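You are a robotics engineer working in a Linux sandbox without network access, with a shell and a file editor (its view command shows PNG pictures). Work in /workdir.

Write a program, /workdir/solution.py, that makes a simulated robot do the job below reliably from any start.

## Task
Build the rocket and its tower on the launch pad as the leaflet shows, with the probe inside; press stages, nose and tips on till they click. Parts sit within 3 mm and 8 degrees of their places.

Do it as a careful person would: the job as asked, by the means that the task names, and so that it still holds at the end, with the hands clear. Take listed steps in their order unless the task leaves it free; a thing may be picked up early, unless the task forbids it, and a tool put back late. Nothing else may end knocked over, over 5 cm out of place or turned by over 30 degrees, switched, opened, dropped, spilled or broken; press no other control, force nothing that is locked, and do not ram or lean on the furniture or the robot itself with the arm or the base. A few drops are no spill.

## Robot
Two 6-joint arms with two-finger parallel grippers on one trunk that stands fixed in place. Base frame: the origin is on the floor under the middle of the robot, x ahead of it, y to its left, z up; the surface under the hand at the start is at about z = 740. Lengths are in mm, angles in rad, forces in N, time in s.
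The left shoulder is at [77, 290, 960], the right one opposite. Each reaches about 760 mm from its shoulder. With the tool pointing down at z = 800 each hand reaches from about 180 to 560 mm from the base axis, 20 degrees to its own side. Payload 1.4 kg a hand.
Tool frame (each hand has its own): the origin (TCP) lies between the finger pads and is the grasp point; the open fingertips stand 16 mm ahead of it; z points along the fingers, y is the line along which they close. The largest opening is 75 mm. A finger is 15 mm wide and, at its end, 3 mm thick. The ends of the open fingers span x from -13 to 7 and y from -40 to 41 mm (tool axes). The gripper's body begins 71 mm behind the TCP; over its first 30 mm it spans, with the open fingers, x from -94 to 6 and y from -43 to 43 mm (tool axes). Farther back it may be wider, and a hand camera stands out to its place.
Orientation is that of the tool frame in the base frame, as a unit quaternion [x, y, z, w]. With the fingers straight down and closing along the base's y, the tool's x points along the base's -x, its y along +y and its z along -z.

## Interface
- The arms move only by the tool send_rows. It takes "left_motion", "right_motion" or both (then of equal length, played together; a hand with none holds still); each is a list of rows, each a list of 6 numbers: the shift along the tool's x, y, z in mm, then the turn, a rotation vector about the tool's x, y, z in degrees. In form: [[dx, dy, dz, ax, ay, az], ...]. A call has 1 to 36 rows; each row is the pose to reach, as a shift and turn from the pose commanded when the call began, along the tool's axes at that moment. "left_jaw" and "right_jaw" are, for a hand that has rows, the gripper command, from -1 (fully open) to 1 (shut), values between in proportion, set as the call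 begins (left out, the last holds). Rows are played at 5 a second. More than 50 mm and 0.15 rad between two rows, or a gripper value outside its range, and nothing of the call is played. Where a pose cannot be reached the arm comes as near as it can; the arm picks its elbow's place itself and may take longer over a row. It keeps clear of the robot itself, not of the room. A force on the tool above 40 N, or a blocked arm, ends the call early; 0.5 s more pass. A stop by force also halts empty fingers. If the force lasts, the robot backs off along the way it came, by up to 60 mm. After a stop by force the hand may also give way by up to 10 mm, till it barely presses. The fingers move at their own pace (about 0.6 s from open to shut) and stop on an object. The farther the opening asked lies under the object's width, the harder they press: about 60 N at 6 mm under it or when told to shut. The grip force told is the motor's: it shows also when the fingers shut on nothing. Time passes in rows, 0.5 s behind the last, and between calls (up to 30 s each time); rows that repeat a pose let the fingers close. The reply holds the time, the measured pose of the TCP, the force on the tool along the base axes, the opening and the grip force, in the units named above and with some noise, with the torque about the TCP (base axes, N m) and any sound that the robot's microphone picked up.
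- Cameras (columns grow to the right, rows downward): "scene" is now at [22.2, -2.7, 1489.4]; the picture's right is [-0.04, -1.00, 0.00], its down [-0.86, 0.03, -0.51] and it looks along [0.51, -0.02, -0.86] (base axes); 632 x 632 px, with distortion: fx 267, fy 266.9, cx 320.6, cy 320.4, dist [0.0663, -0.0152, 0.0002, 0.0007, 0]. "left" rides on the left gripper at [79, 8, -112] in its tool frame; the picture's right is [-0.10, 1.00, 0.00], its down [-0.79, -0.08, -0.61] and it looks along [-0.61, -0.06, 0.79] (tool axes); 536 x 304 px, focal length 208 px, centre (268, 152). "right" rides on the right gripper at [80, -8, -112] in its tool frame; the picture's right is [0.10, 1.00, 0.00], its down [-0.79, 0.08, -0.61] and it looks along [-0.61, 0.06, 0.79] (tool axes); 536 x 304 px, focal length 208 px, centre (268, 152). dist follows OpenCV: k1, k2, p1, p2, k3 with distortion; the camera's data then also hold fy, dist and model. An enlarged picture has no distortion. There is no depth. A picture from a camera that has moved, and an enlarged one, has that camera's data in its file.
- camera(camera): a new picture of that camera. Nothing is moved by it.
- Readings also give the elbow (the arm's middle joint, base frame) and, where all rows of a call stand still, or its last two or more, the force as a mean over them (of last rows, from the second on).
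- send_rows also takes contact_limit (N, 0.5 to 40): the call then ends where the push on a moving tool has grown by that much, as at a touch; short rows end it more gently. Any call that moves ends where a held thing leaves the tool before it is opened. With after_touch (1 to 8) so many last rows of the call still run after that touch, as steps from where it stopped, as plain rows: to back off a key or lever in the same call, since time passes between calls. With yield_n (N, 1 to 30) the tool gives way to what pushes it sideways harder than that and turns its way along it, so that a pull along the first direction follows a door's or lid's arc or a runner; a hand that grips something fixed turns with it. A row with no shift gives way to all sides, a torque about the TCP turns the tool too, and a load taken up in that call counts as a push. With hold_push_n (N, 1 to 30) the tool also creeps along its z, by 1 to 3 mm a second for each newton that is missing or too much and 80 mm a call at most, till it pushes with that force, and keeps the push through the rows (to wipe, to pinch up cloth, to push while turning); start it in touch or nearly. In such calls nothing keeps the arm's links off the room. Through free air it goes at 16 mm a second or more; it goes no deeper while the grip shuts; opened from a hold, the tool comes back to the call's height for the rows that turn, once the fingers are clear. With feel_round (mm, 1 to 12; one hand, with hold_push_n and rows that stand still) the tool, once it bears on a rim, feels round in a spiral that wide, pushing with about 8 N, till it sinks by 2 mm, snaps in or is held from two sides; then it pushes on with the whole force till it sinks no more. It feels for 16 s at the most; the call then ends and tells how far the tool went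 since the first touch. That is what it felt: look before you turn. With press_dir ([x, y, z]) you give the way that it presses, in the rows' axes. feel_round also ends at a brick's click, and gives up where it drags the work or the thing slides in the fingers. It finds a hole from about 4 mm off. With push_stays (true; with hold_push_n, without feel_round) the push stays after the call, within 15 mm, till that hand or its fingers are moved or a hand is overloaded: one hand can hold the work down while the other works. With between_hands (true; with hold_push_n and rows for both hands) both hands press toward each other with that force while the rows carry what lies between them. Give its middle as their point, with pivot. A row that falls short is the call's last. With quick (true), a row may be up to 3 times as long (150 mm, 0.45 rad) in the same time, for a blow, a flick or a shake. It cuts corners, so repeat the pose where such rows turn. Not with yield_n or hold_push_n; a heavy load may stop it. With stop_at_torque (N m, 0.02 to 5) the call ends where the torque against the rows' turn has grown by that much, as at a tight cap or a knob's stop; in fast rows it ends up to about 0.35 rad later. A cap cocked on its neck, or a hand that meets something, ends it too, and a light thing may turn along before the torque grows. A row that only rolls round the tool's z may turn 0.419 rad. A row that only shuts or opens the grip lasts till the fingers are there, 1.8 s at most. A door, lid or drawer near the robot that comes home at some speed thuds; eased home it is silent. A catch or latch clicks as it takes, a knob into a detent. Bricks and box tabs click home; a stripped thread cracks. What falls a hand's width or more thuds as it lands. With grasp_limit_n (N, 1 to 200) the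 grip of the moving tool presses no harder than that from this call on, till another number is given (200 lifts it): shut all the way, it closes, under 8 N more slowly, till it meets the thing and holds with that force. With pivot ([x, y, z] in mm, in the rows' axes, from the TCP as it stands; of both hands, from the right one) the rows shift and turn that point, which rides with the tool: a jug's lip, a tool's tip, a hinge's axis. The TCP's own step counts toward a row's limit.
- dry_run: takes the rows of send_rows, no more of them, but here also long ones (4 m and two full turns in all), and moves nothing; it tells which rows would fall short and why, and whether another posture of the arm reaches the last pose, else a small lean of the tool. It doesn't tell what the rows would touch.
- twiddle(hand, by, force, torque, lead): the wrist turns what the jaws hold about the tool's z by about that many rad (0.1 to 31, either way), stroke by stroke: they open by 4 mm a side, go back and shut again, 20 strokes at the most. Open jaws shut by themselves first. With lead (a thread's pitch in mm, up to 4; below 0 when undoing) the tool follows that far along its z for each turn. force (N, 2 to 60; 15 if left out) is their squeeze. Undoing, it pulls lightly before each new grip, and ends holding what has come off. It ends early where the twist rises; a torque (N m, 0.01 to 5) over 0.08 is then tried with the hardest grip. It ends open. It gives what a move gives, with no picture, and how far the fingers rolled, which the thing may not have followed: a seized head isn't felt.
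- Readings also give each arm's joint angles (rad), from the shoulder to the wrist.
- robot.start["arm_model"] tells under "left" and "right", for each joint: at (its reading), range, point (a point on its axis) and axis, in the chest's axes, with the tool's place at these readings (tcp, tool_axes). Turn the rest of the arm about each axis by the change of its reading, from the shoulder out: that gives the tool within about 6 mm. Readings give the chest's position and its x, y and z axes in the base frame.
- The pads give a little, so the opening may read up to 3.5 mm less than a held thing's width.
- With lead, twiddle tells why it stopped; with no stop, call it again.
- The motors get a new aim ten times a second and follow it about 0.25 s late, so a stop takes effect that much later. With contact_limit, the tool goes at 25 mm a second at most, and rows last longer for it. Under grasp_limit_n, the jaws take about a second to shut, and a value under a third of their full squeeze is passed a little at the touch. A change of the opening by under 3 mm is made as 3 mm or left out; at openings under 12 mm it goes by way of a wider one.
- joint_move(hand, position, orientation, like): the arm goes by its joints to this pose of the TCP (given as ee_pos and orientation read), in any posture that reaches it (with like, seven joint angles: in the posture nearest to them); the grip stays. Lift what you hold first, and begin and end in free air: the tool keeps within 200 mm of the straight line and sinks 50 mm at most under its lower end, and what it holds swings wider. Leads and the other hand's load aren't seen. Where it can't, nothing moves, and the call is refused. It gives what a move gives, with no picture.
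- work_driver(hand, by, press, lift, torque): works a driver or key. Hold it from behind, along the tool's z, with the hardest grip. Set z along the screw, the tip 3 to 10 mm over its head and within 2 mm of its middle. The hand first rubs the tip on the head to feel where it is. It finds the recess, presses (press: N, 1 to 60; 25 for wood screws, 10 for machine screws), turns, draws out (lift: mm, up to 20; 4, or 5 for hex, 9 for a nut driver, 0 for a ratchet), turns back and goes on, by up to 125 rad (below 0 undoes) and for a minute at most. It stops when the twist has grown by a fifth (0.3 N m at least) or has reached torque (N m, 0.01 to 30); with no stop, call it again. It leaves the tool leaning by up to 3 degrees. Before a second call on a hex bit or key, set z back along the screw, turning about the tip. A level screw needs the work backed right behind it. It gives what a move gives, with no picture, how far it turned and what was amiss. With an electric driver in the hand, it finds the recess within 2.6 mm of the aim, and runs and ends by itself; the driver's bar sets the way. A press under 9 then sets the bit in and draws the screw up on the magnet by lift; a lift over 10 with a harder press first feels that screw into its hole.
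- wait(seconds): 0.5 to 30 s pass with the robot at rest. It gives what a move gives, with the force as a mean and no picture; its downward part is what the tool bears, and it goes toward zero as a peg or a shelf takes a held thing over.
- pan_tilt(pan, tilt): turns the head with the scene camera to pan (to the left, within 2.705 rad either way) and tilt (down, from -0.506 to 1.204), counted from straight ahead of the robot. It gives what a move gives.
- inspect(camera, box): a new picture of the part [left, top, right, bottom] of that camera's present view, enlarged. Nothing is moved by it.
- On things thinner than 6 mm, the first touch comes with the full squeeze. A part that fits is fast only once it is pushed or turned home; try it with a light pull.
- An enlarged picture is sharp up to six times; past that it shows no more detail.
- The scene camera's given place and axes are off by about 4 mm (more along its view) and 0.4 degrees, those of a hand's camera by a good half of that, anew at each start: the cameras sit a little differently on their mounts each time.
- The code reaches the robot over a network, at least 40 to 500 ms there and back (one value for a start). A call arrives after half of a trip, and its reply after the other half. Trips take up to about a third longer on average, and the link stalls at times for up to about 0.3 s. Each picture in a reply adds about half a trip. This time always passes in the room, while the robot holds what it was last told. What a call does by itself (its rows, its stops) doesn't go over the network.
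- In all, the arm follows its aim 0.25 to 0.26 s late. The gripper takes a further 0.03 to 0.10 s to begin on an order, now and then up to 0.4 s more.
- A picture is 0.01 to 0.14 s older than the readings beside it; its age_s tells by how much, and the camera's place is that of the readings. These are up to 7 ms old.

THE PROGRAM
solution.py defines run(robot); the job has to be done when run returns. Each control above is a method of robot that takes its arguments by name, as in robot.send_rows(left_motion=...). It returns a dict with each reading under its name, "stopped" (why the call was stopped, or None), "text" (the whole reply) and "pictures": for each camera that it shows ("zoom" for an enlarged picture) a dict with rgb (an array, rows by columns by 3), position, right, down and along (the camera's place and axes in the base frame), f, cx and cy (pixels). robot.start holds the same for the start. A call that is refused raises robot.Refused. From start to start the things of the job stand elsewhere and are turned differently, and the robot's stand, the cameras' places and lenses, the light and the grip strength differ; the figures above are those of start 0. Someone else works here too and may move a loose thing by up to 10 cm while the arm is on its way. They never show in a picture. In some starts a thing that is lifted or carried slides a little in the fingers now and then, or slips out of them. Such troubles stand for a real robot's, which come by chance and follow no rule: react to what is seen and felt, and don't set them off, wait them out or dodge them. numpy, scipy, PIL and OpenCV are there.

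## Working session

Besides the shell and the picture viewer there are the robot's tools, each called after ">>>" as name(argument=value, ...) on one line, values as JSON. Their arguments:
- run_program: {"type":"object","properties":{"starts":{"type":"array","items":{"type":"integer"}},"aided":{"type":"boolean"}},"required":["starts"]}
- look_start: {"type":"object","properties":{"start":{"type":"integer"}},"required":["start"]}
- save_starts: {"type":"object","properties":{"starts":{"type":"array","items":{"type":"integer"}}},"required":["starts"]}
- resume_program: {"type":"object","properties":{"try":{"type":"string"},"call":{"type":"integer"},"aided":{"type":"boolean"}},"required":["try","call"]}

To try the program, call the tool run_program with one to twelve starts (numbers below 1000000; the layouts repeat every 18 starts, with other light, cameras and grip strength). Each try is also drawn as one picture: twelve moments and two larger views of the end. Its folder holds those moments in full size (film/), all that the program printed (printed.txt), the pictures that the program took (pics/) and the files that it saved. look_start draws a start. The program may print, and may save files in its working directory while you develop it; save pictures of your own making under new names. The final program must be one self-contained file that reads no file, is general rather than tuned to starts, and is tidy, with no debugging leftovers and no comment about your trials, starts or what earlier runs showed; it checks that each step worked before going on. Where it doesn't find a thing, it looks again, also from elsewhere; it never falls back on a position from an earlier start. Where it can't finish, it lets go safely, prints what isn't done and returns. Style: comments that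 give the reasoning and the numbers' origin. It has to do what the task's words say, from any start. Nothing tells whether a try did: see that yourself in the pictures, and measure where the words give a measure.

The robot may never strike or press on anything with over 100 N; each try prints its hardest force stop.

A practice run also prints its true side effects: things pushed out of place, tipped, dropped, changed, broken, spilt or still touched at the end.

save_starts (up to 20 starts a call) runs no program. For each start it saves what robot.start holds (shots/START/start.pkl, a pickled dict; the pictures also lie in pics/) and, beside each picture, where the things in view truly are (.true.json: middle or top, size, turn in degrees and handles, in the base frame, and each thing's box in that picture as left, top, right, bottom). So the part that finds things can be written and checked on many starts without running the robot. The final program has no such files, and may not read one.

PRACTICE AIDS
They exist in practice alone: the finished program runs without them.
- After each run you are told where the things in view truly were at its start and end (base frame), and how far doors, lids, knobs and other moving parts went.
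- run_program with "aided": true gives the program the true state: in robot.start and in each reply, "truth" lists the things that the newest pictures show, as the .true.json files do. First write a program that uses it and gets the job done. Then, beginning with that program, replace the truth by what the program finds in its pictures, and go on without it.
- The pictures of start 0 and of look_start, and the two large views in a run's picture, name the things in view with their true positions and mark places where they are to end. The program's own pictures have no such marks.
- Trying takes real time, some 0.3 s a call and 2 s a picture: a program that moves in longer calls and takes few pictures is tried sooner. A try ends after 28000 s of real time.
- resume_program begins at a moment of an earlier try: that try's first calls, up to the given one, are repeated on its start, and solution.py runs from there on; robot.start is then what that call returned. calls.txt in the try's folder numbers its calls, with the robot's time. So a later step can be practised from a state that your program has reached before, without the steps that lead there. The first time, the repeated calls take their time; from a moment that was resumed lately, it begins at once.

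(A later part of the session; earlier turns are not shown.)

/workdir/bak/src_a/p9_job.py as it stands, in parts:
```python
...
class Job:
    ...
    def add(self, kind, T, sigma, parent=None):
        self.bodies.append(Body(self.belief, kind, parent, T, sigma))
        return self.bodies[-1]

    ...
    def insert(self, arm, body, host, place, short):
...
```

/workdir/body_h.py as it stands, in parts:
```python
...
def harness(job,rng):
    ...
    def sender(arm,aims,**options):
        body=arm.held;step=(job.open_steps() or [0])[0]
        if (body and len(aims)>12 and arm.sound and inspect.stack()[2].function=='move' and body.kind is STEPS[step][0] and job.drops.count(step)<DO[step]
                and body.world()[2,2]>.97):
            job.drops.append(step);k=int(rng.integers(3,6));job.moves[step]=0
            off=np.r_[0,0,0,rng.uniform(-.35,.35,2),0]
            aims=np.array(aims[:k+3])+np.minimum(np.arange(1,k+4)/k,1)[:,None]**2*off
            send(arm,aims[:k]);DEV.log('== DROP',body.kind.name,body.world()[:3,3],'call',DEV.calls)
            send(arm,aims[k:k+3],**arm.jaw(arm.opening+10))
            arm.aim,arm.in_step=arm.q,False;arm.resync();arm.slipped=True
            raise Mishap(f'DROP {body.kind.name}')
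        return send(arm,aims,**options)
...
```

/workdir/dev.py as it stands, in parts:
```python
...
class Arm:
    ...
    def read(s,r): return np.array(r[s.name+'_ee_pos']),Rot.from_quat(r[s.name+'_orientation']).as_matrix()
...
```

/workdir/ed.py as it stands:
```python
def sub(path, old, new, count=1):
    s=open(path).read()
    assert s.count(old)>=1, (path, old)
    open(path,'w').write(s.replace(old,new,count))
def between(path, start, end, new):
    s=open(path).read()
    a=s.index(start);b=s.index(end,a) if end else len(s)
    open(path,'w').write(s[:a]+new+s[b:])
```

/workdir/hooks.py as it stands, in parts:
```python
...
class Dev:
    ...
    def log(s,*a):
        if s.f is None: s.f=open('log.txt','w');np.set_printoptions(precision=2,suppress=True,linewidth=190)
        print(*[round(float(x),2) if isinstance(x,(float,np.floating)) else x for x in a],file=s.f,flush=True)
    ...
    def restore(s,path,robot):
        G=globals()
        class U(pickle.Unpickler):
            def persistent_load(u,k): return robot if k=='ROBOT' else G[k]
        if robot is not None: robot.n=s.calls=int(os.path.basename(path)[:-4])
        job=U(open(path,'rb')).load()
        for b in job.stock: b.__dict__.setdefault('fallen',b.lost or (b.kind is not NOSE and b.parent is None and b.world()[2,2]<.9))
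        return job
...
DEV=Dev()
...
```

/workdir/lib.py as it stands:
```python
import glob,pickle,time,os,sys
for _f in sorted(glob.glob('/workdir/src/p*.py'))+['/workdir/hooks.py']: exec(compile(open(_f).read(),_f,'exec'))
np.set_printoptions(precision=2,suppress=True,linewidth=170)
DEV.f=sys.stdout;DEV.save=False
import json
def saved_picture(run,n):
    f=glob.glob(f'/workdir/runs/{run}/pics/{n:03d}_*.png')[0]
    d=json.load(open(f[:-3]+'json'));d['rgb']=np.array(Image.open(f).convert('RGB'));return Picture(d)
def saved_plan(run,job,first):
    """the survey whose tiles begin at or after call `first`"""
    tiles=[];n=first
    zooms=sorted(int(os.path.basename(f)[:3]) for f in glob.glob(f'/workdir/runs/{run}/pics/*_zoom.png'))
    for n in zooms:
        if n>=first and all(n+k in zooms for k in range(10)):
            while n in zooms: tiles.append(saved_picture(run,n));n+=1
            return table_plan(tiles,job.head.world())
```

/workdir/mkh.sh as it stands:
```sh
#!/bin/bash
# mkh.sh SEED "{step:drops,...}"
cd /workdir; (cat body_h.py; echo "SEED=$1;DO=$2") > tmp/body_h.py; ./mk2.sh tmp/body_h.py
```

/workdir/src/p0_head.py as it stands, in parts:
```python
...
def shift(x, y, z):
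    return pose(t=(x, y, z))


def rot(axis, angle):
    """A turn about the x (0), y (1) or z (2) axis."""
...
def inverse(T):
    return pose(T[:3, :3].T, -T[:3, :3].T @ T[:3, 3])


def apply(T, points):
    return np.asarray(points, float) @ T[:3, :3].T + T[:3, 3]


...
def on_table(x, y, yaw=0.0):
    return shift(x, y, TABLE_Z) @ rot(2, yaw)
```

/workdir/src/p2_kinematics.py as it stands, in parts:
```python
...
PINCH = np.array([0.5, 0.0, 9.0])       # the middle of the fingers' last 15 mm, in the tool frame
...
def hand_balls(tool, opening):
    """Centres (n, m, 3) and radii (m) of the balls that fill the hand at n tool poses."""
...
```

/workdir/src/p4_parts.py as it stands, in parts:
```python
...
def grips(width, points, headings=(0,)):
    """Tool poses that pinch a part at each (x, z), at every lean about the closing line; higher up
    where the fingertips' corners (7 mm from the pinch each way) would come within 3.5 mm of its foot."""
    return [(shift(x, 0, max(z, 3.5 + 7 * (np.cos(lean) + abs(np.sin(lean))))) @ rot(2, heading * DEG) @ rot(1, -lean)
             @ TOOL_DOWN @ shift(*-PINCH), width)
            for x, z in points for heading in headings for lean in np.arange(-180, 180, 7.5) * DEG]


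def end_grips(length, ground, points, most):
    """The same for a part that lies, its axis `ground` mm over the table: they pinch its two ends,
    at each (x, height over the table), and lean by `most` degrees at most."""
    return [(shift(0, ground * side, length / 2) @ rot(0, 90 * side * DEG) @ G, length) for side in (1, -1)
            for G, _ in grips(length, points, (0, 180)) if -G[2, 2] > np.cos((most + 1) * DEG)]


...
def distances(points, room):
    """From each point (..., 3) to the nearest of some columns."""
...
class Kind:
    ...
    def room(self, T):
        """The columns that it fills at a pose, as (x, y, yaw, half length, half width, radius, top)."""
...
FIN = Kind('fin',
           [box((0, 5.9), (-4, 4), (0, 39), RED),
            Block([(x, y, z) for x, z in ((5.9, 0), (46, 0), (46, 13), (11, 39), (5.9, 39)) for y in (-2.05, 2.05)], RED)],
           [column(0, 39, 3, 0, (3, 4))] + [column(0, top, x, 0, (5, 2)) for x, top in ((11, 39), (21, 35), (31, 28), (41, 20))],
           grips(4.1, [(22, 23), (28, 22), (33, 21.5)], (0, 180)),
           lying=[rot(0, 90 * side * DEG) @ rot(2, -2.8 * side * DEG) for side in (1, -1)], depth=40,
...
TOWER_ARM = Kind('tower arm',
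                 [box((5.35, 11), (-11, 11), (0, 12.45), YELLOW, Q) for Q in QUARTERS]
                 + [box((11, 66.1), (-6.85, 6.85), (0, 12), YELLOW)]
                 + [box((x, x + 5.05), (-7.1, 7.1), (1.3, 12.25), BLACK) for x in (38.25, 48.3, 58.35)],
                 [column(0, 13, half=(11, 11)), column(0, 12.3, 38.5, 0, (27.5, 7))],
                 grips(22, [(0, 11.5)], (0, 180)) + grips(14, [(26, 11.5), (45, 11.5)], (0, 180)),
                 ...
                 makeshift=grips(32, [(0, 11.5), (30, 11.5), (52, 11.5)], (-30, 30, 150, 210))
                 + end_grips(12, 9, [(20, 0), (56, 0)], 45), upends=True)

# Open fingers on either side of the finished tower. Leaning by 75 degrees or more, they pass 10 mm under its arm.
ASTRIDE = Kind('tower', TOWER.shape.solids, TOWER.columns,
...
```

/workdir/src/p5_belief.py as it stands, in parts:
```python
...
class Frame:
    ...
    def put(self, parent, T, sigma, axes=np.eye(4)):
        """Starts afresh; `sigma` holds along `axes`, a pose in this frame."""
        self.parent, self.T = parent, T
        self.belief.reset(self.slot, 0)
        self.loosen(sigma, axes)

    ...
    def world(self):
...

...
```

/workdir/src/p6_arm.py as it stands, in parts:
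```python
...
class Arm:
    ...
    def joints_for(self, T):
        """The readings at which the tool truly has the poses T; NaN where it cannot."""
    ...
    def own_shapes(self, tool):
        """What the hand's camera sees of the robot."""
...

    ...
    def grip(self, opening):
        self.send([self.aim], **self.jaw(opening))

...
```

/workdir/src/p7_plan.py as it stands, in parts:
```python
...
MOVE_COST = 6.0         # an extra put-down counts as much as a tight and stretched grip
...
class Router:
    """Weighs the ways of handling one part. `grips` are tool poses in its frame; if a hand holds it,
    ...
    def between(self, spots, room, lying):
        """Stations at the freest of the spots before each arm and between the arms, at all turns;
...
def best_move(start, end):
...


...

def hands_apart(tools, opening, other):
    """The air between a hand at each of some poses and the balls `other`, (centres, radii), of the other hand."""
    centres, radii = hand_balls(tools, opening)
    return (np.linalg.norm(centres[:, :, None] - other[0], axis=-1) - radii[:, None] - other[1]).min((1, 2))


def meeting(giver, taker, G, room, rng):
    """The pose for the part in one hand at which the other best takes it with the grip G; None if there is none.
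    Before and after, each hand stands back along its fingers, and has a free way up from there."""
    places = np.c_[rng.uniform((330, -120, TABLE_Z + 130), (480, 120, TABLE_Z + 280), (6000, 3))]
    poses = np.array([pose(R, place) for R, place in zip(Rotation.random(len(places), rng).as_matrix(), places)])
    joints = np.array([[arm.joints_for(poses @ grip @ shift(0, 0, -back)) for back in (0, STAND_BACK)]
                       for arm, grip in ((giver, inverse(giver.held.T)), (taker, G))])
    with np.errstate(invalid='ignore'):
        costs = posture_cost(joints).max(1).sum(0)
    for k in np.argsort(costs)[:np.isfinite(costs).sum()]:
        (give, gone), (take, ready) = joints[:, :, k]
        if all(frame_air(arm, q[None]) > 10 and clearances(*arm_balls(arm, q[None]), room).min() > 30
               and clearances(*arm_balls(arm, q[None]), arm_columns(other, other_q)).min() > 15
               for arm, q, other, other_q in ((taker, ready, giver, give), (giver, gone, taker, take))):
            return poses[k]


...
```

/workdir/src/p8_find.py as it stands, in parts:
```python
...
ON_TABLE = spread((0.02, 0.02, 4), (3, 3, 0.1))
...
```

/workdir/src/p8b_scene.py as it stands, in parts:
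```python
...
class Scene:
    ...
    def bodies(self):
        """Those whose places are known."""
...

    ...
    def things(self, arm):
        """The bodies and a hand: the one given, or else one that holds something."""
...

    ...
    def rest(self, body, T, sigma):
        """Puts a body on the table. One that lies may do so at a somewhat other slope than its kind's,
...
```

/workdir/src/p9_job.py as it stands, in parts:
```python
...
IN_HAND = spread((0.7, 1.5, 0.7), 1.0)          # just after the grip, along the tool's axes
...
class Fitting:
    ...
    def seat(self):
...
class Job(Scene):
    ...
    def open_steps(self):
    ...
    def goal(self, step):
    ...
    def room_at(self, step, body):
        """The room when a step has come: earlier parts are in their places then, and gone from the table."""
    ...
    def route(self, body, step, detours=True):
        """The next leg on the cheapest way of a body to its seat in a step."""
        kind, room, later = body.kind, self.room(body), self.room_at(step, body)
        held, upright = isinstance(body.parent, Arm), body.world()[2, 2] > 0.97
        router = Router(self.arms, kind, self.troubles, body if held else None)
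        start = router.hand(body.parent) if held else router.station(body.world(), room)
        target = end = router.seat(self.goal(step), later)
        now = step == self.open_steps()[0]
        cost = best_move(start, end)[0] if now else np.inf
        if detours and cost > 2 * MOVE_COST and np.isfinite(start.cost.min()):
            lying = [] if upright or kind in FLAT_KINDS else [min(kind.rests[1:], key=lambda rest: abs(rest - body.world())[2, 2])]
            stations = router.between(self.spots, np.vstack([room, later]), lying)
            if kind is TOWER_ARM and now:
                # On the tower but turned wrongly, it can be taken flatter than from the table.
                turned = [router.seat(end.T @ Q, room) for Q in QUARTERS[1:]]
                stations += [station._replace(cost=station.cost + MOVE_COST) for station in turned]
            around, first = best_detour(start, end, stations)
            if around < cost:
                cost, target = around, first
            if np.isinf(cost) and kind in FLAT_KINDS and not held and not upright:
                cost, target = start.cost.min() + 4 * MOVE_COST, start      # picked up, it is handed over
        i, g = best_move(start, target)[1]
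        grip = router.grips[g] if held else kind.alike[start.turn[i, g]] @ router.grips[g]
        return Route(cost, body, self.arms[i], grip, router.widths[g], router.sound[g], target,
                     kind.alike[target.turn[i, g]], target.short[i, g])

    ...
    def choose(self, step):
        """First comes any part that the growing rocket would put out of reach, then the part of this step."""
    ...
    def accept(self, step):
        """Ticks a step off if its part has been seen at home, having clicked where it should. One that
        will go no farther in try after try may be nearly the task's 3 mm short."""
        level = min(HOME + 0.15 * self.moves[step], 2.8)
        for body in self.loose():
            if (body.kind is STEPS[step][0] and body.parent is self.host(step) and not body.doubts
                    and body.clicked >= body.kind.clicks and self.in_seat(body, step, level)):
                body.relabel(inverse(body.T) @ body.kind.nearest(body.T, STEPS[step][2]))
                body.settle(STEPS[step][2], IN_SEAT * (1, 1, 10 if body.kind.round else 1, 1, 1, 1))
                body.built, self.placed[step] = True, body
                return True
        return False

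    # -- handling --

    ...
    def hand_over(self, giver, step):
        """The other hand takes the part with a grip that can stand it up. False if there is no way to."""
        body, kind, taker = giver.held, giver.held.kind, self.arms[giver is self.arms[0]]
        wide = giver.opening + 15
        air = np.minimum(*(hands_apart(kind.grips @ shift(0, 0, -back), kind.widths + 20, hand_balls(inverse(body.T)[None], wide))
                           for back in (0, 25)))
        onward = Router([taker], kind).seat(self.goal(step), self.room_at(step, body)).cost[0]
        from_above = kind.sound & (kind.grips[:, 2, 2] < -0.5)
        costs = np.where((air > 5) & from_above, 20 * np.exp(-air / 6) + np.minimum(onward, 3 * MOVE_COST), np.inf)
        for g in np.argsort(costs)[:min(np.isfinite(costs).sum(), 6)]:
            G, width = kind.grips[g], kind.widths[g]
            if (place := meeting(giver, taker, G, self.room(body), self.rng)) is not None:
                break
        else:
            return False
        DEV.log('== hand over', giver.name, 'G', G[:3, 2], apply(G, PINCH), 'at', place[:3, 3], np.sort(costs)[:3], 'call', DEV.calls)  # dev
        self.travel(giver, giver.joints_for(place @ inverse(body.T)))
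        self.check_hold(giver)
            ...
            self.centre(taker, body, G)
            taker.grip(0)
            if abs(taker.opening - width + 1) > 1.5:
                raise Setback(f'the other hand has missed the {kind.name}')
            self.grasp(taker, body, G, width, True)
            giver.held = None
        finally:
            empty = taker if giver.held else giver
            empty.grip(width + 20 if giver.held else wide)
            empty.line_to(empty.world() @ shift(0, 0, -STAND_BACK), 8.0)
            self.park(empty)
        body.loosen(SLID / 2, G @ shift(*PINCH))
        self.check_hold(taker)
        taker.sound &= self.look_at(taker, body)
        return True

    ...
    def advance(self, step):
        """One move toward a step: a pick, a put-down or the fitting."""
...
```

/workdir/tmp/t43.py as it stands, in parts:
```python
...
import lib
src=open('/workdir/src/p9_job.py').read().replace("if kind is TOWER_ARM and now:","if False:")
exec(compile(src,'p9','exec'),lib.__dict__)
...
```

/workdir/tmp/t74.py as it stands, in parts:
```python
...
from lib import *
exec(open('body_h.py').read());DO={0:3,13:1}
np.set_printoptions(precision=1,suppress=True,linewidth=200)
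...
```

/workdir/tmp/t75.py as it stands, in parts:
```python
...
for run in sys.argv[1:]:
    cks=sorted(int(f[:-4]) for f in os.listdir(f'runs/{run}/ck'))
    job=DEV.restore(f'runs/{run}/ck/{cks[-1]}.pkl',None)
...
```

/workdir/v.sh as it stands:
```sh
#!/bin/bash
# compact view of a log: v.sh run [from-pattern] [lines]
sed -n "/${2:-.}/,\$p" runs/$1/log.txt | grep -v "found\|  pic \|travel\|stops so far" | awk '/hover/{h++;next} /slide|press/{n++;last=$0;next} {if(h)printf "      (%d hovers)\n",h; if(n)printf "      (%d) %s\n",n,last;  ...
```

```bash
cd /workdir && cat > tmp/t77.py <<'E'
import sys;sys.path.insert(0,'/workdir')
from lib import *
class Stop(Exception): pass
def stop(*a,**k): raise Stop
rng=np.random.default_rng(1)
def ck(run,which):
    cks=sorted(int(f[:-4]) for f in os.listdir(f'runs/{run}/ck'))
    for c in cks[::1 if which<10 else -1]:
        job=DEV.restore(f'runs/{run}/ck/{c}.pkl',None)
        if job.open_steps() and job.open_steps()[0]==which and not any(a.held for a in job.arms): return f'runs/{run}/ck/{c}.pkl'
for step,kind in ((1,FIN),(19,TOWER_ARM)):
    path=ck('040_start77',step)
    for trial in range(9):
        job=DEV.restore(path,None);job.travel=stop
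        b=next(b for b in job.stock if b.kind is kind and not b.built)
        spots=job.spots[(distances(job.spots,job.room())>70)&(job.spots[:,0]<600)&(job.spots[:,0]>300)&(np.abs(job.spots[:,1])<400)]
        s=spots[rng.integers(len(spots))];rest=kind.rests_after_fall[1+trial%(len(kind.rests_after_fall)-1)]
        job.rest(b,on_table(*s[:2],rng.uniform(0,6.28))@rest,ON_TABLE);b.fallen=True
        t=time.time();r=job.choose(step)
        if r is None or np.isinf(r.cost): print(kind.name,s,'NO ROUTE');continue
        print(kind.name,s,rest[2,:3],'cost',round(r.cost,1),r.arm.name,apply(r.grip,PINCH),r.grip[:3,2],'w',r.width,'t',round(time.time()-t,1))
        arm=r.arm;arm.q=arm.aim=arm.joints_for(shift(0,0,25)@b.world()@r.grip);b.put(arm,inverse(r.grip),IN_HAND);arm.held,arm.sound,arm.opening,arm.width=b,r.sound,r.width-1,r.width-1
        t=time.time()
        try: job.advance(step)
        except Stop: print('   t',round(time.time()-t,1))
E
OMP_NUM_THREADS=1 timeout 550 python3 tmp/t77.py
```

```text
fin [449.5 359.5 740. ] [-0.05  1.    0.  ] cost 27.6 left [ 3.    8.65 19.5 ] [ 0.38 -0.92 -0.  ] w 39.0 t 1.4
== hand over left G [-0.87  0.   -0.5 ] [33.   0.  21.5] at [ 406.79 -104.14  977.91] [18.48 18.52 18.61] call 0
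   t 1.0
fin [429.5 399.5 740. ] [-0.05 -1.    0.  ] cost 27.6 left [ 3.   -8.65 19.5 ] [ 0.38  0.92 -0.  ] w 39.0 t 1.3
== hand over left G [-0.87  0.   -0.5 ] [33.   0.  21.5] at [ 395.44 -105.89  888.6 ] [18.48 18.52 18.61] call 0
   t 0.9
fin [369.5  79.5 740. ] [-0.05  1.    0.  ] cost 27.7 right [ 3.    8.65 19.5 ] [ 0.38 -0.92 -0.  ] w 39.0 t 1.3
== hand over right G [-0.87  0.   -0.5 ] [33.   0.  21.5] at [435.62 109.47 970.93] [18.48 18.52 18.61] call 0
   t 0.9
fin [349.5  99.5 740. ] [-0.05 -1.    0.  ] cost 27.7 left [ 3.   -8.65 19.5 ] [-0.38  0.92 -0.  ] w 39.0 t 1.3
== hand over left G [-0.87  0.   -0.5 ] [33.   0.  21.5] at [402.92  28.53 887.4 ] [18.32 18.33 18.38] call 0
   t 1.0
fin [509.5 359.5 740. ] [-0.05  1.    0.  ] cost 27.7 left [ 3.    8.65 19.5 ] [-0.38 -0.92 -0.  ] w 39.0 t 1.3
== hand over left G [-0.87  0.   -0.5 ] [33.   0.  21.5] at [461.75  86.64 878.07] [18.32 18.33 18.38] call 0
   t 1.0
fin [369.5  59.5 740. ] [-0.05 -1.    0.  ] cost 27.7 right [ 3.   -8.65 19.5 ] [-0.38  0.92 -0.  ] w 39.0 t 1.3
== hand over right G [-0.87  0.   -0.5 ] [33.   0.  21.5] at [ 422.96 -101.26  952.1 ] [18.32 18.33 18.38] call 0
   t 0.9
fin [569.5 379.5 740. ] [-0.05  1.    0.  ] cost 29.6 left [ 3.    8.65 19.5 ] [-0.38 -0.92 -0.  ] w 39.0 t 1.3
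== hand over left G [-0.87  0.   -0.5 ] [33.   0.  21.5] at [461.75  86.64 878.07] [18.32 18.33 18.38] call 0
   t 1.0
fin [589.5 379.5 740. ] [-0.05 -1.    0.  ] cost 27.7 left [ 3.   -9.06 19.5 ] [-0.5   0.87  0.  ] w 39.0 t 1.3
   t 1.6
fin [369.5  79.5 740. ] [-0.05  1.    0.  ] cost 27.6 left [ 3.    8.65 19.5 ] [ 0.38 -0.92 -0.  ] w 39.0 t 1.3
== hand over left G [-0.87  0.   -0.5 ] [33.   0.  21.5] at [ 406.79 -104.14  977.91] [18.48 18.52 18.61] call 0
   t 0.9
tower arm [509.5 159.5 740. ] [-0.07  1.    0.  ] cost 27.4 left [20.    3.65  6.  ] [-0.38 -0.92 -0.  ] w 12 t 3.3
== hand over left G [-0.71  0.   -0.71] [45.   0.  13.4] at [396.81  65.29 882.49] [25.79 25.79 25.86] call 0
   t 4.0
tower arm [569.5  79.5 740. ] [-0.07 -1.    0.  ] cost 28.5 right [20.  -4.4  6. ] [ 0.71  0.71 -0.  ] w 12 t 3.3
== hand over right G [-0.38  0.   -0.92] [45.    0.   12.65] at [451.47  83.46 893.87] [22.31 22.49 22.51] call 0
   t 4.0
tower arm [469.5 299.5 740. ] NO ROUTE
tower arm [ 369.5 -300.5  740. ] [-0.07  1.    0.  ] cost 27.6 right [20.    3.65  6.  ] [ 0.38 -0.92 -0.  ] w 12 t 3.3
   t 4.1
tower arm [ 549.5 -300.5  740. ] [-0.07 -1.    0.  ] cost 27.7 right [20.   -3.07  6.  ] [-0.26  0.97 -0.  ] w 12 t 3.3
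== hand over right G [-0.5   0.   -0.87] [45.    0.   13.06] at [ 465.51 -119.84  870.88] [23.34 23.47 23.48] call 0
   t 4.0
tower arm [ 589.5 -320.5  740. ] NO ROUTE
tower arm [ 529.5 -320.5  740. ] [-0.07  1.    0.  ] cost 27.3 right [20.    4.06  6.  ] [ 0.5  -0.87 -0.  ] w 12 t 3.3
== hand over right G [-0.61  0.   -0.79] [45.    0.   13.31] at [391.81  90.85 962.07] [25.71 25.84 26.46] call 0
   t 3.9
tower arm [ 409.5 -360.5  740. ] [-0.07 -1.    0.  ] cost 27.5 right [20.   -3.65  6.  ] [ 0.38  0.92 -0.  ] w 12 t 3.2
   t 3.9
tower arm [349.5 139.5 740. ] NO ROUTE
```

```bash
cd /workdir && cat > tmp/e.py <<'E'
import sys;sys.path.insert(0,'/workdir')
from ed import *
sub('src/p4_parts.py',"                 + end_grips(12, 9, [(20, 0), (56, 0)], 45), upends=True)","""                 + end_grips(12, 9, [(20, 0), (56, 0)], 45)
                 + [(shift(0, 0, 12) @ rot(0, np.pi) @ G, width) for G, width in grips(14, [(20, 0), (56, 0)], (0, 180))],
                 upends=True)""")
sub('src/p7_plan.py',"(6000, 3))]","(20000, 3))]")
sub('src/p9_job.py',"        else:\n            return False\n        DEV.log('== hand over'","        else:\n            DEV.log('!! no hand over', np.sort(costs)[:6], air.max())  # dev\n            return False\n        DEV.log('== hand over'")
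E
python3 tmp/e.py; OMP_NUM_THREADS=1 timeout 550 python3 tmp/t77.py | tail -26
```

```text
== hand over left G [-0.71  0.   -0.71] [45.   0.  13.4] at [418.1   76.41 924.46] [25.79 25.79 25.86] call 0
   t 4.8
tower arm [569.5  79.5 740. ] [-0.07 -1.    0.  ] cost 28.5 right [20.  -4.4  6. ] [ 0.71  0.71 -0.  ] w 12 t 3.8
== hand over right G [-0.38  0.   -0.92] [45.    0.   12.65] at [466.76  98.4  958.03] [22.31 22.49 22.51] call 0
   t 4.8
tower arm [469.5 299.5 740. ] [ 0.  0. -1.] cost 27.6 left [56.   -0.   -0.65] [-0.38  0.    0.92] w 14 t 3.9
== hand over left G [ 0.87 -0.   -0.5 ] [ 0.    0.   13.06] at [ 425.08   51.31 1019.02] [18.03 18.03 18.03] call 0
   t 4.8
tower arm [ 369.5 -300.5  740. ] [-0.07  1.    0.  ] cost 27.6 right [20.    3.65  6.  ] [ 0.38 -0.92 -0.  ] w 12 t 3.8
!! no hand over [inf inf inf inf inf inf] 18.72
   t 4.6
tower arm [ 549.5 -300.5  740. ] [-0.07 -1.    0.  ] cost 27.7 right [20.   -3.07  6.  ] [-0.26  0.97 -0.  ] w 12 t 3.9
== hand over right G [-0.5   0.   -0.87] [45.    0.   13.06] at [ 430.18 -117.22  888.77] [23.34 23.47 23.48] call 0
   t 4.8
tower arm [ 589.5 -320.5  740. ] [ 0.  0. -1.] cost 27.5 right [56.   -0.   -1.06] [-0.5   0.    0.87] w 14 t 3.9
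== hand over right G [-0.38  0.   -0.92] [ 0.    0.   12.65] at [ 424.22   -3.87 1010.99] [18.03 18.03 18.03] call 0
   t 4.9
tower arm [ 529.5 -320.5  740. ] [-0.07  1.    0.  ] cost 27.3 right [20.    4.06  6.  ] [ 0.5  -0.87 -0.  ] w 12 t 3.8
== hand over right G [-0.61  0.   -0.79] [45.    0.   13.31] at [365.35 -14.51 920.12] [25.71 25.84 26.46] call 0
   t 4.7
tower arm [ 409.5 -360.5  740. ] [-0.07 -1.    0.  ] cost 27.5 right [20.   -3.65  6.  ] [ 0.38  0.92 -0.  ] w 12 t 3.8
!! no hand over [inf inf inf inf inf inf] 18.72
   t 4.4
tower arm [349.5 139.5 740. ] [ 0.  0. -1.] cost 27.9 left [56.   -0.    0.65] [-0.13  0.    0.99] w 14 t 3.8
== hand over left G [ 0.79  0.   -0.61] [ 0.    0.   13.31] at [398.59 -95.06 912.56] [18.07 18.07 18.07] call 0
   t 4.8
```

```bash
cd /workdir && cat > tmp/e.py <<'E'
import sys;sys.path.insert(0,'/workdir')
from ed import *
between('src/p7_plan.py',"def hands_apart(","def meeting(",'''def second_grips(kind, G, opening):
    """The cost of each grip for a second hand, while the first has the grip G and room to open by 15 mm.
    Those count that come from above, and so can stand the part on the table."""
    fit = kind.sound & (kind.grips[:, 2, 2] < -0.49)
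    (first,), first_radii = hand_balls(G[None], opening + 15)
    air = np.inf
    for back in (0, 25):
        centres, radii = hand_balls(kind.grips[fit] @ shift(0, 0, -back), kind.widths[fit] + 20)
        air = np.minimum(air, (np.linalg.norm(centres[:, :, None] - first, axis=-1) - radii[:, None] - first_radii).min((1, 2)))
    costs = np.full(len(fit), np.inf)
    costs[fit] = np.where(air > 5, 20 * np.exp(-air / 6), np.inf)
    return costs


''')
P='src/p9_job.py'
sub(P,'''                cost, target = start.cost.min() + 4 * MOVE_COST, start      # picked up, it is handed over
''','''                handing = [second_grips(kind, G, width).min() if usable else np.inf
                           for G, width, usable in zip(kind.grips, kind.widths, np.isfinite(start.cost).any(0))]
                target = start._replace(cost=np.add(handing, 3 * MOVE_COST))
                cost = best_move(start, target)[0]
''')
between(P,"        wide = giver.opening + 15\n","        for g in np.argsort(costs)",'''        onward = Router([taker], kind).seat(self.goal(step), self.room_at(step, body)).cost[0]
        costs = second_grips(kind, inverse(body.T), giver.opening) + np.minimum(onward, MOVE_COST + 5 * (1 + kind.grips[:, 2, 2]))
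''')
sub(P,"empty.grip(width + 20 if giver.held else wide)","empty.grip(width + 20 if giver.held else giver.opening + 15)")
sub(P,"np.sort(costs)[:6], air.max())","np.sort(costs)[:6])")
s=open('body_h.py').read()
s=s.replace("k=int(rng.integers(3,6))","k=int(rng.integers(3,max(len(aims)-6,6)))").replace("aims=np.array(aims[:k+3])+np.minimum(np.arange(1,k+4)/k,1)[:,None]**2*off","aims=np.array(aims[:k+3])+np.minimum(np.arange(1,k+4)/k,1)[:,None]**2*off*(k<6)")
open('body_h.py','w').write(s)
E
python3 tmp/e.py; OMP_NUM_THREADS=1 timeout 550 python3 tmp/t77.py | cut -c1-140
```

```text
fin [449.5 359.5 740. ] [-0.05  1.    0.  ] cost 22.0 left [ 3.    9.06 19.5 ] [ 0.5  -0.87 -0.  ] w 39.0 t 1.8
== hand over left G [-0.5   0.   -0.87] [33.   0.  21.5] at [ 472.23   94.62 1017.12] [7.45 7.59 7.62] call 0
   t 0.9
fin [429.5 399.5 740. ] [-0.05 -1.    0.  ] cost 22.0 left [ 3.   -9.06 19.5 ] [ 0.5   0.87 -0.  ] w 39.0 t 1.6
== hand over left G [-0.5   0.   -0.87] [33.   0.  21.5] at [401.58 -50.2  904.24] [7.45 7.59 7.62] call 0
   t 0.9
fin [369.5  79.5 740. ] [-0.05  1.    0.  ] cost 22.0 left [ 3.    8.65 19.5 ] [-0.38 -0.92 -0.  ] w 39.0 t 1.8
== hand over left G [-0.5   0.   -0.87] [33.   0.  21.5] at [367.1  100.77 922.9 ] [7.38 7.48 7.53] call 0
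   t 1.0
fin [349.5  99.5 740. ] [-0.05 -1.    0.  ] cost 22.0 left [ 3.   -8.07 19.5 ] [-0.26  0.97 -0.  ] w 39.0 t 2.0
== hand over left G [-0.38  0.   -0.92] [33.   0.  21.5] at [355.02 118.75 907.76] [7.12 7.14 7.35] call 0
   t 1.0
fin [509.5 359.5 740. ] [-0.05  1.    0.  ] cost 22.0 left [ 3.    8.65 19.5 ] [-0.38 -0.92 -0.  ] w 39.0 t 1.6
== hand over left G [-0.5   0.   -0.87] [33.   0.  21.5] at [367.1  100.77 922.9 ] [7.38 7.48 7.53] call 0
   t 1.0
fin [369.5  59.5 740. ] [-0.05 -1.    0.  ] cost 22.0 right [ 3.   -8.65 19.5 ] [-0.38  0.92 -0.  ] w 39.0 t 1.5
== hand over right G [-0.5   0.   -0.87] [33.   0.  21.5] at [462.81 -66.62 896.29] [7.38 7.48 7.53] call 0
   t 0.9
fin [569.5 379.5 740. ] [-0.05  1.    0.  ] cost 23.9 left [ 3.    8.65 19.5 ] [-0.38 -0.92 -0.  ] w 39.0 t 1.6
== hand over left G [-0.5   0.   -0.87] [33.   0.  21.5] at [367.1  100.77 922.9 ] [7.38 7.48 7.53] call 0
   t 0.9
fin [589.5 379.5 740. ] [-0.05 -1.    0.  ] cost 22.1 left [ 3.   -8.65 19.5 ] [-0.38  0.92 -0.  ] w 39.0 t 1.4
== hand over left G [-0.5   0.   -0.87] [33.   0.  21.5] at [334.12  82.43 950.44] [7.38 7.48 7.53] call 0
   t 0.9
fin [369.5  79.5 740. ] [-0.05  1.    0.  ] cost 22.1 left [ 3.    9.06 19.5 ] [ 0.5  -0.87 -0.  ] w 39.0 t 1.9
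== hand over left G [-0.5   0.   -0.87] [33.   0.  21.5] at [ 472.23   94.62 1017.12] [7.45 7.59 7.62] call 0
   t 0.9
tower arm [509.5 159.5 740. ] [-0.07  1.    0.  ] cost 22.6 left [56.    4.06  6.  ] [-0.5  -0.87 -0.  ] w 12 t 5.1
== hand over left G [ 0.  0. -1.] [ 0.   0.  11.5] at [342.6  -23.42 897.8 ] [6.16 6.16 6.27] call 0
   t 3.9
tower arm [569.5  79.5 740. ] [-0.07 -1.    0.  ] cost 26.7 right [20.  -4.4  6. ] [ 0.71  0.71 -0.  ] w 12 t 4.0
== hand over right G [-0.38  0.   -0.92] [45.    0.   12.65] at [466.76  98.4  958.03] [10.69 11.03 11.16] call 0
   t 4.0
tower arm [469.5 299.5 740. ] [ 0.  0. -1.] cost 21.6 left [56.   -0.   -0.65] [-0.38  0.    0.92] w 14 t 4.4
== hand over left G [ 0.  0. -1.] [ 0.   0.  11.5] at [ 468.92   84.69 1005.72] [6.04 6.08 6.09] call 0
   t 4.1
tower arm [ 369.5 -300.5  740. ] [-0.07  1.    0.  ] cost 22.4 right [56.    3.65  6.  ] [ 0.38 -0.92 -0.  ] w 12 t 7.0
== hand over right G [ 0.13 -0.   -0.99] [ 0.   0.  11.5] at [347.94  11.46 905.04] [6.21 6.25 6.3 ] call 0
   t 4.3
tower arm [ 549.5 -300.5  740. ] [-0.07 -1.    0.  ] cost 22.6 right [56.   -3.07  6.  ] [ 0.26  0.97 -0.  ] w 12 t 6.4
== hand over right G [ 0.  0. -1.] [ 0.   0.  11.5] at [378.53 -83.16 896.26] [6.11 6.12 6.21] call 0
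   t 4.1
tower arm [ 589.5 -320.5  740. ] [ 0.  0. -1.] cost 21.5 right [56.   -0.   -1.06] [-0.5   0.    0.87] w 14 t 4.4
== hand over right G [ 0.  0. -1.] [ 0.   0.  11.5] at [470.74 -30.47 935.98] [6.03 6.07 6.08] call 0
   t 4.1
tower arm [ 529.5 -320.5  740. ] [-0.07  1.    0.  ] cost 22.3 right [56.    3.65  6.  ] [ 0.38 -0.92 -0.  ] w 12 t 4.9
== hand over right G [ 0.13 -0.   -0.99] [ 0.   0.  11.5] at [347.94  11.46 905.04] [6.21 6.25 6.3 ] call 0
   t 4.2
tower arm [ 409.5 -360.5  740. ] [-0.07 -1.    0.  ] cost 22.3 right [56.   -3.65  6.  ] [ 0.38  0.92 -0.  ] w 12 t 6.8
== hand over right G [ 0.13 -0.   -0.99] [ 0.   0.  11.5] at [350.21 -70.03 884.82] [6.21 6.25 6.3 ] call 0
   t 4.1
tower arm [349.5 139.5 740. ] [ 0.  0. -1.] cost 22.0 left [56.   -0.    0.65] [-0.13  0.    0.99] w 14 t 4.3
== hand over left G [-0.13  0.   -0.99] [ 0.   0.  11.5] at [ 378.94   59.37 1011.06] [6.13 6.16 6.17] call 0
   t 4.2
```

```bash
cd /workdir && cat > tmp/e.py <<'E'
import sys;sys.path.insert(0,'/workdir')
from ed import *
between('src/p8b_scene.py',"    def things(self, arm):","    def fit(self",'''    def things(self, viewer):
        """The bodies, the hand from which they are seen, and one that holds something."""
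        hands = [shape for arm in self.arms if arm is viewer or arm.held for shape in arm.own_shapes(arm.world())]
        return [(b.kind.shape, b.world()) for b in self.bodies()] + hands

''')
E
python3 tmp/e.py; ./mkh.sh 2 "{0:0,1:1,2:1,18:0,19:2}"
```

```text
(no output)
```

>>> run_program(starts=[11,12,15,16], aided=true)

```text
start 11: the program ran to its end; ended at 1227 s after 569 calls; force stops 0; side effects: rocket arm on the floor; picture: runs/043_start11/film.png
truly, at the start (base frame, mm): rocket tail middle [341.0, 137.0, 774.0], turned -121.0 degrees; rocket fin middle [361.0, -20.0, 766.0], turned 14.0 degrees; rocket fin middle [370.0, -55.0, 766.0], turned 14.0 degrees; rocket fin middle [379.0, -90.0, 766.0], turned 14.0 degrees; rocket fin middle [388.0, -125.0, 766.0], turned 14.0 degrees; space probe middle [626.0, 148.0, 755.0], turned 153.0 degrees; side booster middle [471.0, -394.0, 777.0], turned -119.0 degrees; side booster middle [359.0, -316.0, 777.0], turned -101.0 degrees; side booster middle [679.0, 21.0, 777.0], turned 73.0 degrees; side booster middle [550.0, -323.0, 777.0], turned 125.0 degrees; launch tower middle [656.0, 204.0, 817.0], turned -111.0 degrees; tower arm middle [632.0, -181.0, 746.0], turned -66.0 degrees; lower tank middle [521.0, 370.0, 767.0], turned 17.0 degrees; tapered collar middle [464.0, 137.0, 755.0], turned -81.0 degrees; upper tank middle [462.0, 282.0, 759.0], turned -66.0 degrees; nose cone middle [651.0, 301.0, 758.0], turned -35.0 degrees
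truly, at the end (base frame, mm): rocket tail middle [560.0, -19.0, 787.0], turned -178.0 degrees; rocket fin middle [596.0, -16.0, 792.0], turned 8.0 degrees; rocket fin middle [369.0, -49.0, 756.0], turned 15.0 degrees; rocket fin middle [417.0, -76.0, 754.0], turned -105.0 degrees; rocket fin middle [559.0, 17.0, 792.0], turned 90.0 degrees; space probe middle [626.0, 148.0, 755.0], turned 153.0 degrees; side booster middle [471.0, -394.0, 777.0], turned -119.0 degrees; side booster middle [359.0, -316.0, 777.0], turned -101.0 degrees; side booster middle [679.0, 21.0, 777.0], turned 73.0 degrees; side booster middle [550.0, -323.0, 777.0], turned 125.0 degrees; launch tower middle [560.0, 71.0, 830.0], turned -90.0 degrees; lower tank middle [521.0, 370.0, 767.0], turned 17.0 degrees; tapered collar middle [485.0, 144.0, 755.0], turned -83.0 degrees; upper tank middle [462.0, 282.0, 759.0], turned -66.0 degrees; nose cone middle [651.0, 301.0, 758.0], turned -35.0 degrees; booster tip middle [435.0, 60.0, 754.0], turned 125.0 degrees
Setback: DROP fin
Setback: the fin is not in the hand
Setback: DROP fin
Setback: the fin is not in the hand
Setback: the fin is not where it was
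Setback: the tower arm is not where it was
Setback: DROP tower arm
Setback: the tower arm is not in the hand
Setback: no way is found to fit the tower arm
Setback: no way is found to fit the tower arm
Setback: no way is found to fit the tower arm
Setback: no way is found to fit the tower arm
FAILED 19 tower arm
drops [1, 2, 19]

start 12: the program ran to its end; ended at 625 s after 368 calls; force stops 0; side effects: none; picture: runs/043_start12/film.png
truly, at the start (base frame, mm): rocket tail middle [637.0, 117.0, 774.0], turned 80.0 degrees; rocket fin middle [348.0, 7.0, 766.0], turned 6.0 degrees; rocket fin middle [352.0, -29.0, 766.0], turned 6.0 degrees; rocket fin middle [355.0, -65.0, 766.0], turned 6.0 degrees; rocket fin middle [359.0, -100.0, 766.0], turned 6.0 degrees; space probe middle [409.0, 367.0, 755.0], turned 20.0 degrees; side booster middle [346.0, -160.0, 777.0], turned 129.0 degrees; side booster middle [503.0, -166.0, 777.0], turned -40.0 degrees; side booster middle [531.0, -348.0, 777.0], turned -43.0 degrees; side booster middle [589.0, -137.0, 777.0], turned 147.0 degrees; launch tower middle [524.0, 153.0, 817.0], turned -126.0 degrees; tower arm middle [521.0, -466.0, 746.0], turned -176.0 degrees; lower tank middle [354.0, 122.0, 767.0], turned 65.0 degrees; tapered collar middle [402.0, 232.0, 755.0], turned 18.0 degrees; upper tank middle [339.0, 370.0, 759.0], turned -114.0 degrees; nose cone middle [560.0, 381.0, 758.0], turned -117.0 degrees
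truly, at the end (base frame, mm): rocket tail middle [510.0, -19.0, 787.0], turned 91.0 degrees; rocket fin middle [528.0, 24.0, 756.0], turned -110.0 degrees; rocket fin middle [546.0, -19.0, 791.0], turned 1.0 degrees; rocket fin middle [394.0, -36.0, 747.0], turned -59.0 degrees; rocket fin middle [508.0, 17.0, 791.0], turned 91.0 degrees; space probe middle [409.0, 367.0, 755.0], turned 20.0 degrees; side booster middle [346.0, -160.0, 777.0], turned 129.0 degrees; side booster middle [503.0, -166.0, 777.0], turned -40.0 degrees; side booster middle [531.0, -348.0, 777.0], turned -43.0 degrees; side booster middle [589.0, -137.0, 777.0], turned 147.0 degrees; launch tower middle [510.0, 65.0, 831.0], turned -90.0 degrees; tower arm middle [510.0, 31.0, 896.0], turned -90.0 degrees; lower tank middle [354.0, 122.0, 767.0], turned 65.0 degrees; tapered collar middle [402.0, 232.0, 755.0], turned 18.0 degrees; upper tank middle [331.0, 281.0, 759.0], turned -115.0 degrees; nose cone middle [560.0, 381.0, 758.0], turned -117.0 degrees
Setback: DROP fin
Setback: the fin is not in the hand
Setback: DROP fin
Setback: the fin is not in the hand
Setback: DROP tower arm
Setback: the tower arm is not in the hand
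Setback: DROP tower arm
Setback: the tower arm is not in the hand
drops [1, 2, 19, 19]

start 15: the program ran to its end; ended at 566 s after 350 calls; force stops 0; side effects: none; picture: runs/043_start15/film.png
truly, at the start (base frame, mm): rocket tail middle [390.0, 144.0, 774.0], turned -4.0 degrees; rocket fin middle [441.0, -7.0, 766.0], turned -2.0 degrees; rocket fin middle [440.0, -43.0, 766.0], turned -2.0 degrees; rocket fin middle [439.0, -79.0, 766.0], turned -2.0 degrees; rocket fin middle [438.0, -115.0, 766.0], turned -2.0 degrees; space probe middle [416.0, 59.0, 755.0], turned 138.0 degrees; side booster middle [621.0, -240.0, 777.0], turned -101.0 degrees; side booster middle [333.0, -45.0, 777.0], turned 148.0 degrees; side booster middle [583.0, -133.0, 777.0], turned -39.0 degrees; side booster middle [555.0, -246.0, 777.0], turned -108.0 degrees; launch tower middle [522.0, 131.0, 817.0], turned -105.0 degrees; tower arm middle [383.0, -267.0, 746.0], turned -89.0 degrees; lower tank middle [486.0, 377.0, 767.0], turned 113.0 degrees; tapered collar middle [651.0, 310.0, 755.0], turned 143.0 degrees; upper tank middle [720.0, 227.0, 759.0], turned 65.0 degrees; nose cone middle [421.0, 239.0, 758.0], turned -170.0 degrees
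truly, at the end (base frame, mm): rocket tail middle [560.0, -19.0, 787.0], turned 0.0 degrees; rocket fin middle [439.0, -44.0, 766.0], turned -2.0 degrees; rocket fin middle [560.0, 18.0, 792.0], turned 88.0 degrees; rocket fin middle [620.0, -106.0, 751.0], turned 116.0 degrees; space probe middle [416.0, 59.0, 755.0], turned 138.0 degrees; side booster middle [621.0, -240.0, 777.0], turned -101.0 degrees; side booster middle [333.0, -45.0, 777.0], turned 148.0 degrees; side booster middle [583.0, -133.0, 777.0], turned -40.0 degrees; side booster middle [555.0, -246.0, 777.0], turned -108.0 degrees; launch tower middle [560.0, 71.0, 830.0], turned -90.0 degrees; tower arm middle [475.0, -60.0, 752.0], turned -93.0 degrees; lower tank middle [486.0, 377.0, 767.0], turned 113.0 degrees; tapered collar middle [651.0, 310.0, 755.0], turned 143.0 degrees; upper tank middle [720.0, 227.0, 759.0], turned 65.0 degrees; nose cone middle [421.0, 239.0, 758.0], turned -170.0 degrees; booster tip middle [692.0, -49.0, 754.0], turned 83.0 degrees
Setback: the tip is not in the hand
Setback: the tip is not in the hand
Setback: the tip is not in the hand
Setback: DROP fin
Setback: the fin is not in the hand
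Setback: DROP fin
Setback: the fin is not in the hand
Setback: DROP tower arm
Setback: the tower arm is not in the hand
Setback: no way is found to fit the tower arm
Setback: no way is found to fit the tower arm
Setback: no way is found to fit the tower arm
Setback: no way is found to fit the tower arm
FAILED 19 tower arm
drops [1, 2, 19]

start 16: the program ran to its end; ended at 1205 s after 660 calls; force stops 0; side effects: none; picture: runs/043_start16/film.png
truly, at the start (base frame, mm): rocket tail middle [423.0, 320.0, 774.0], turned 115.0 degrees; rocket fin middle [322.0, 28.0, 766.0], turned -14.0 degrees; rocket fin middle [313.0, -7.0, 766.0], turned -14.0 degrees; rocket fin middle [304.0, -42.0, 766.0], turned -14.0 degrees; rocket fin middle [296.0, -77.0, 766.0], turned -14.0 degrees; space probe middle [306.0, 111.0, 755.0], turned 129.0 degrees; side booster middle [569.0, -371.0, 777.0], turned 16.0 degrees; side booster middle [287.0, -263.0, 777.0], turned 7.0 degrees; side booster middle [613.0, -298.0, 777.0], turned -109.0 degrees; side booster middle [356.0, -304.0, 777.0], turned 163.0 degrees; launch tower middle [521.0, 151.0, 817.0], turned -72.0 degrees; tower arm middle [465.0, -301.0, 746.0], turned 63.0 degrees; lower tank middle [576.0, 260.0, 767.0], turned 26.0 degrees; tapered collar middle [606.0, 63.0, 755.0], turned 109.0 degrees; upper tank middle [433.0, 112.0, 759.0], turned -3.0 degrees; nose cone middle [395.0, 237.0, 758.0], turned 82.0 degrees
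truly, at the end (base frame, mm): rocket tail middle [460.0, -69.0, 787.0], turned 0.0 degrees; rocket fin middle [369.0, 32.0, 767.0], turned 3.0 degrees; rocket fin middle [496.0, -69.0, 791.0], turned 0.0 degrees; rocket fin middle [383.0, -290.0, 760.0], turned -34.0 degrees; rocket fin middle [295.0, -80.0, 766.0], turned -14.0 degrees; space probe middle [306.0, 111.0, 755.0], turned 129.0 degrees; side booster middle [569.0, -371.0, 777.0], turned 16.0 degrees; side booster middle [287.0, -263.0, 777.0], turned 7.0 degrees; side booster middle [613.0, -298.0, 777.0], turned -109.0 degrees; side booster middle [356.0, -304.0, 777.0], turned 163.0 degrees; launch tower middle [459.0, 15.0, 831.0], turned 180.0 degrees; tower arm middle [459.0, -19.0, 896.0], turned -90.0 degrees; lower tank middle [576.0, 260.0, 767.0], turned 26.0 degrees; upper tank middle [433.0, 112.0, 759.0], turned -3.0 degrees; nose cone middle [395.0, 237.0, 758.0], turned 82.0 degrees; booster tip middle [355.0, -220.0, 754.0], turned -161.0 degrees
Setback: DROP fin
Setback: the fin is not in the hand
Setback: DROP fin
Setback: the fin is not in the hand
Setback: the fin is not where it was
Setback: the fin is not where it was
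Setback: the fin is not where it was
Setback: the fin is not where it was
Setback: the fin is not where it was
Setback: the fin is not where it was
Setback: the fin is not where it was
Setback: the fin is not where it was
Setback: the fin is not where it was
Setback: the fin is not where it was
Setback: the fin is not where it was
Setback: the fin is not where it was
Setback: the fin is not where it was
Setback: the fin is not where it was
Setback: the fin is not where it was
Setback: the fin is not where it was
Setback: the fin is not where it was
Setback: the fin is not where it was
Setback: the fin is not where it was
Setback: the fin is not where it was
Setback: the fin is not where it was
FAILED 2 fin
Setback: DROP tower arm
Setback: the tower arm is not in the hand
drops [1, 2, 19]
```

```bash
cd /workdir; W=150 ./v.sh 043_start11 "DROP" 75 | grep -v "centred\|hovers\|landed\|slid\|(.) "; echo; W=150 ./v.sh 043_start15 "step" 22 | grep -v "centred\|hovers\|landed"
```

```text
== DROP fin [349.74 -35.68 881.89] call 98
!! SETBACK DROP fin
== recover []
!! SETBACK the fin is not in the hand
== recover ['fin']
== step 1 pick fin right cost 3.92 lean 38 at [367. -24. 775.] seat short 12 t 448 call 150
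== step 1 deliver fin right cost 2.63 lean 38 at [602. -28. 801.] seat short 12 t 464 call 159
 left [ 0.89 -1.09 0.63] [-2.79 0.05 -2.39] F [0.1, 0.5, -0.1]
== step 2 pick fin right cost 5.89 lean 45 at [382. -95. 774.] seat short 18 t 527 call 189
== step 2 deliver fin right cost 4.08 lean 44 at [562. 11. 799.] seat short 18 t 539 call 197
== DROP fin [458.48 -46. 843.36] call 198
!! SETBACK DROP fin
== recover ['fin']
!! SETBACK the fin is not in the hand
== recover ['fin', 'fin']
== step 2 pick fin right cost 5.18 lean 46 at [419. -74. 768.] seat short 18 t 629 call 228
!! SETBACK the fin is not where it was
== recover ['fin']
== step 2 pick fin right cost 5.96 lean 45 at [ 391. -131. 774.] seat short 18 t 646 call 234
== recover ['fin']
== step 2 deliver fin right cost 3.87 lean 45 at [562. 10. 800.] seat short 18 t 738 call 263
 left [-0.15 -0.17 2.69] [ 1.54 -0.58 0.74] F [0.4, 0.0, -0.2]
== step 2 pick fin left cost 4.98 lean 59 at [564. 24. 802.] seat short 0 t 838 call 298
== step 2 deliver fin left cost 2.14 lean 59 at [562. 26. 798.] seat short 0 t 853 call 306
 left [ 0.04 0.33 -0.75] [-0.04 0.19 1.87] F [-3.9, -0.3, -0.4]
== step 18 pick tower left cost 1.48 lean 45 at [659. 197. 832.] seat short 0 t 859 call 310
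== step 18 deliver tower left cost 0.63 lean 45 at [558. 61. 845.] seat short 0 t 872 call 320
 left [0.07 0.08 1.54] [ 0.09 0.39 -0.02] F [0.2, 0.3, -1.2]
== step 19 pick tower arm right cost 38.31 lean 38 at [ 638. -214. 761.] table short 0.0 t 936 call 343
 lifted False [ 3.73 -3.13 1.31 4.3 1.27 0.62] 13.0
== step 19 deliver tower arm right cost 33.78 lean 34 at [384. 154. 764.] table short 0.0 t 964 call 353
 put down [-0.12 -0.23 -0.17 1.21 -0.22 0.44] [-1.1, -2.3, 2.1]
== step 19 pick tower arm left cost 24.46 lean 38 at [347. 116. 761.] seat short 0 t 995 call 362
!! SETBACK the tower arm is not where it was
== recover ['tower arm']
== step 19 pick tower arm left cost 24.46 lean 38 at [352. 118. 761.] seat short 0 t 1017 call 368
== recover ['tip', 'collar']
== step 19 deliver tower arm left cost 24.37 lean 36 at [560. 61. 912.] seat short 0 t 1043 call 380
== DROP tower arm [ 396.55 80.11 1064.65] call 381
 !! heard: thud, thud
!! SETBACK DROP tower arm
== recover []
!! SETBACK the tower arm is not in the hand
== recover ['tower arm']
== recover ['tower arm']
== recover ['tower arm']
== recover ['tower arm']

== step 0 pick tip right cost 19.37 lean 53 at [704. -46. 768.] table short 0.0 t 115 call 27
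!! SETBACK the tip is not in the hand
== recover ['tip']
== step 0 pick tip right cost 18.12 lean 53 at [691. -50. 768.] table short 0.0 t 141 call 40
!! SETBACK the tip is not in the hand
== recover ['tip']
== step 0 pick tip right cost 18.02 lean 52 at [688. -52. 768.] table short 0.0 t 181 call 64
!! SETBACK the tip is not in the hand
== recover ['tip']
== step 0 pick tail right cost 0.25 lean 30 at [384. 142. 786.] seat short 0 t 207 call 78
== step 0 deliver tail right cost 0.21 lean 30 at [554. -24. 798.] seat short 0 t 225 call 86
 (2) slide 4 [-1.7 0.09 -0.6 ] [0.27 1.03 0.23] F [-0.6, 0.1, 3.6]
 slid [-0.69 -0.6 0.61] [0.31 0.91 0.1 ] F [-1.9, -1.2, 1.0]
 left [-0.53 -0.4 0.29] [ 0.08 -0.23 -0.39] F [1.7, 0.7, -0.3]
== step 1 pick fin right cost 4.0 lean 38 at [ 439. -116. 775.] seat short 12 t 276 call 105
 slid fin 0.65 0.89 [-0.05 -0.69 0.04 0.17 0.05 0.84]
```

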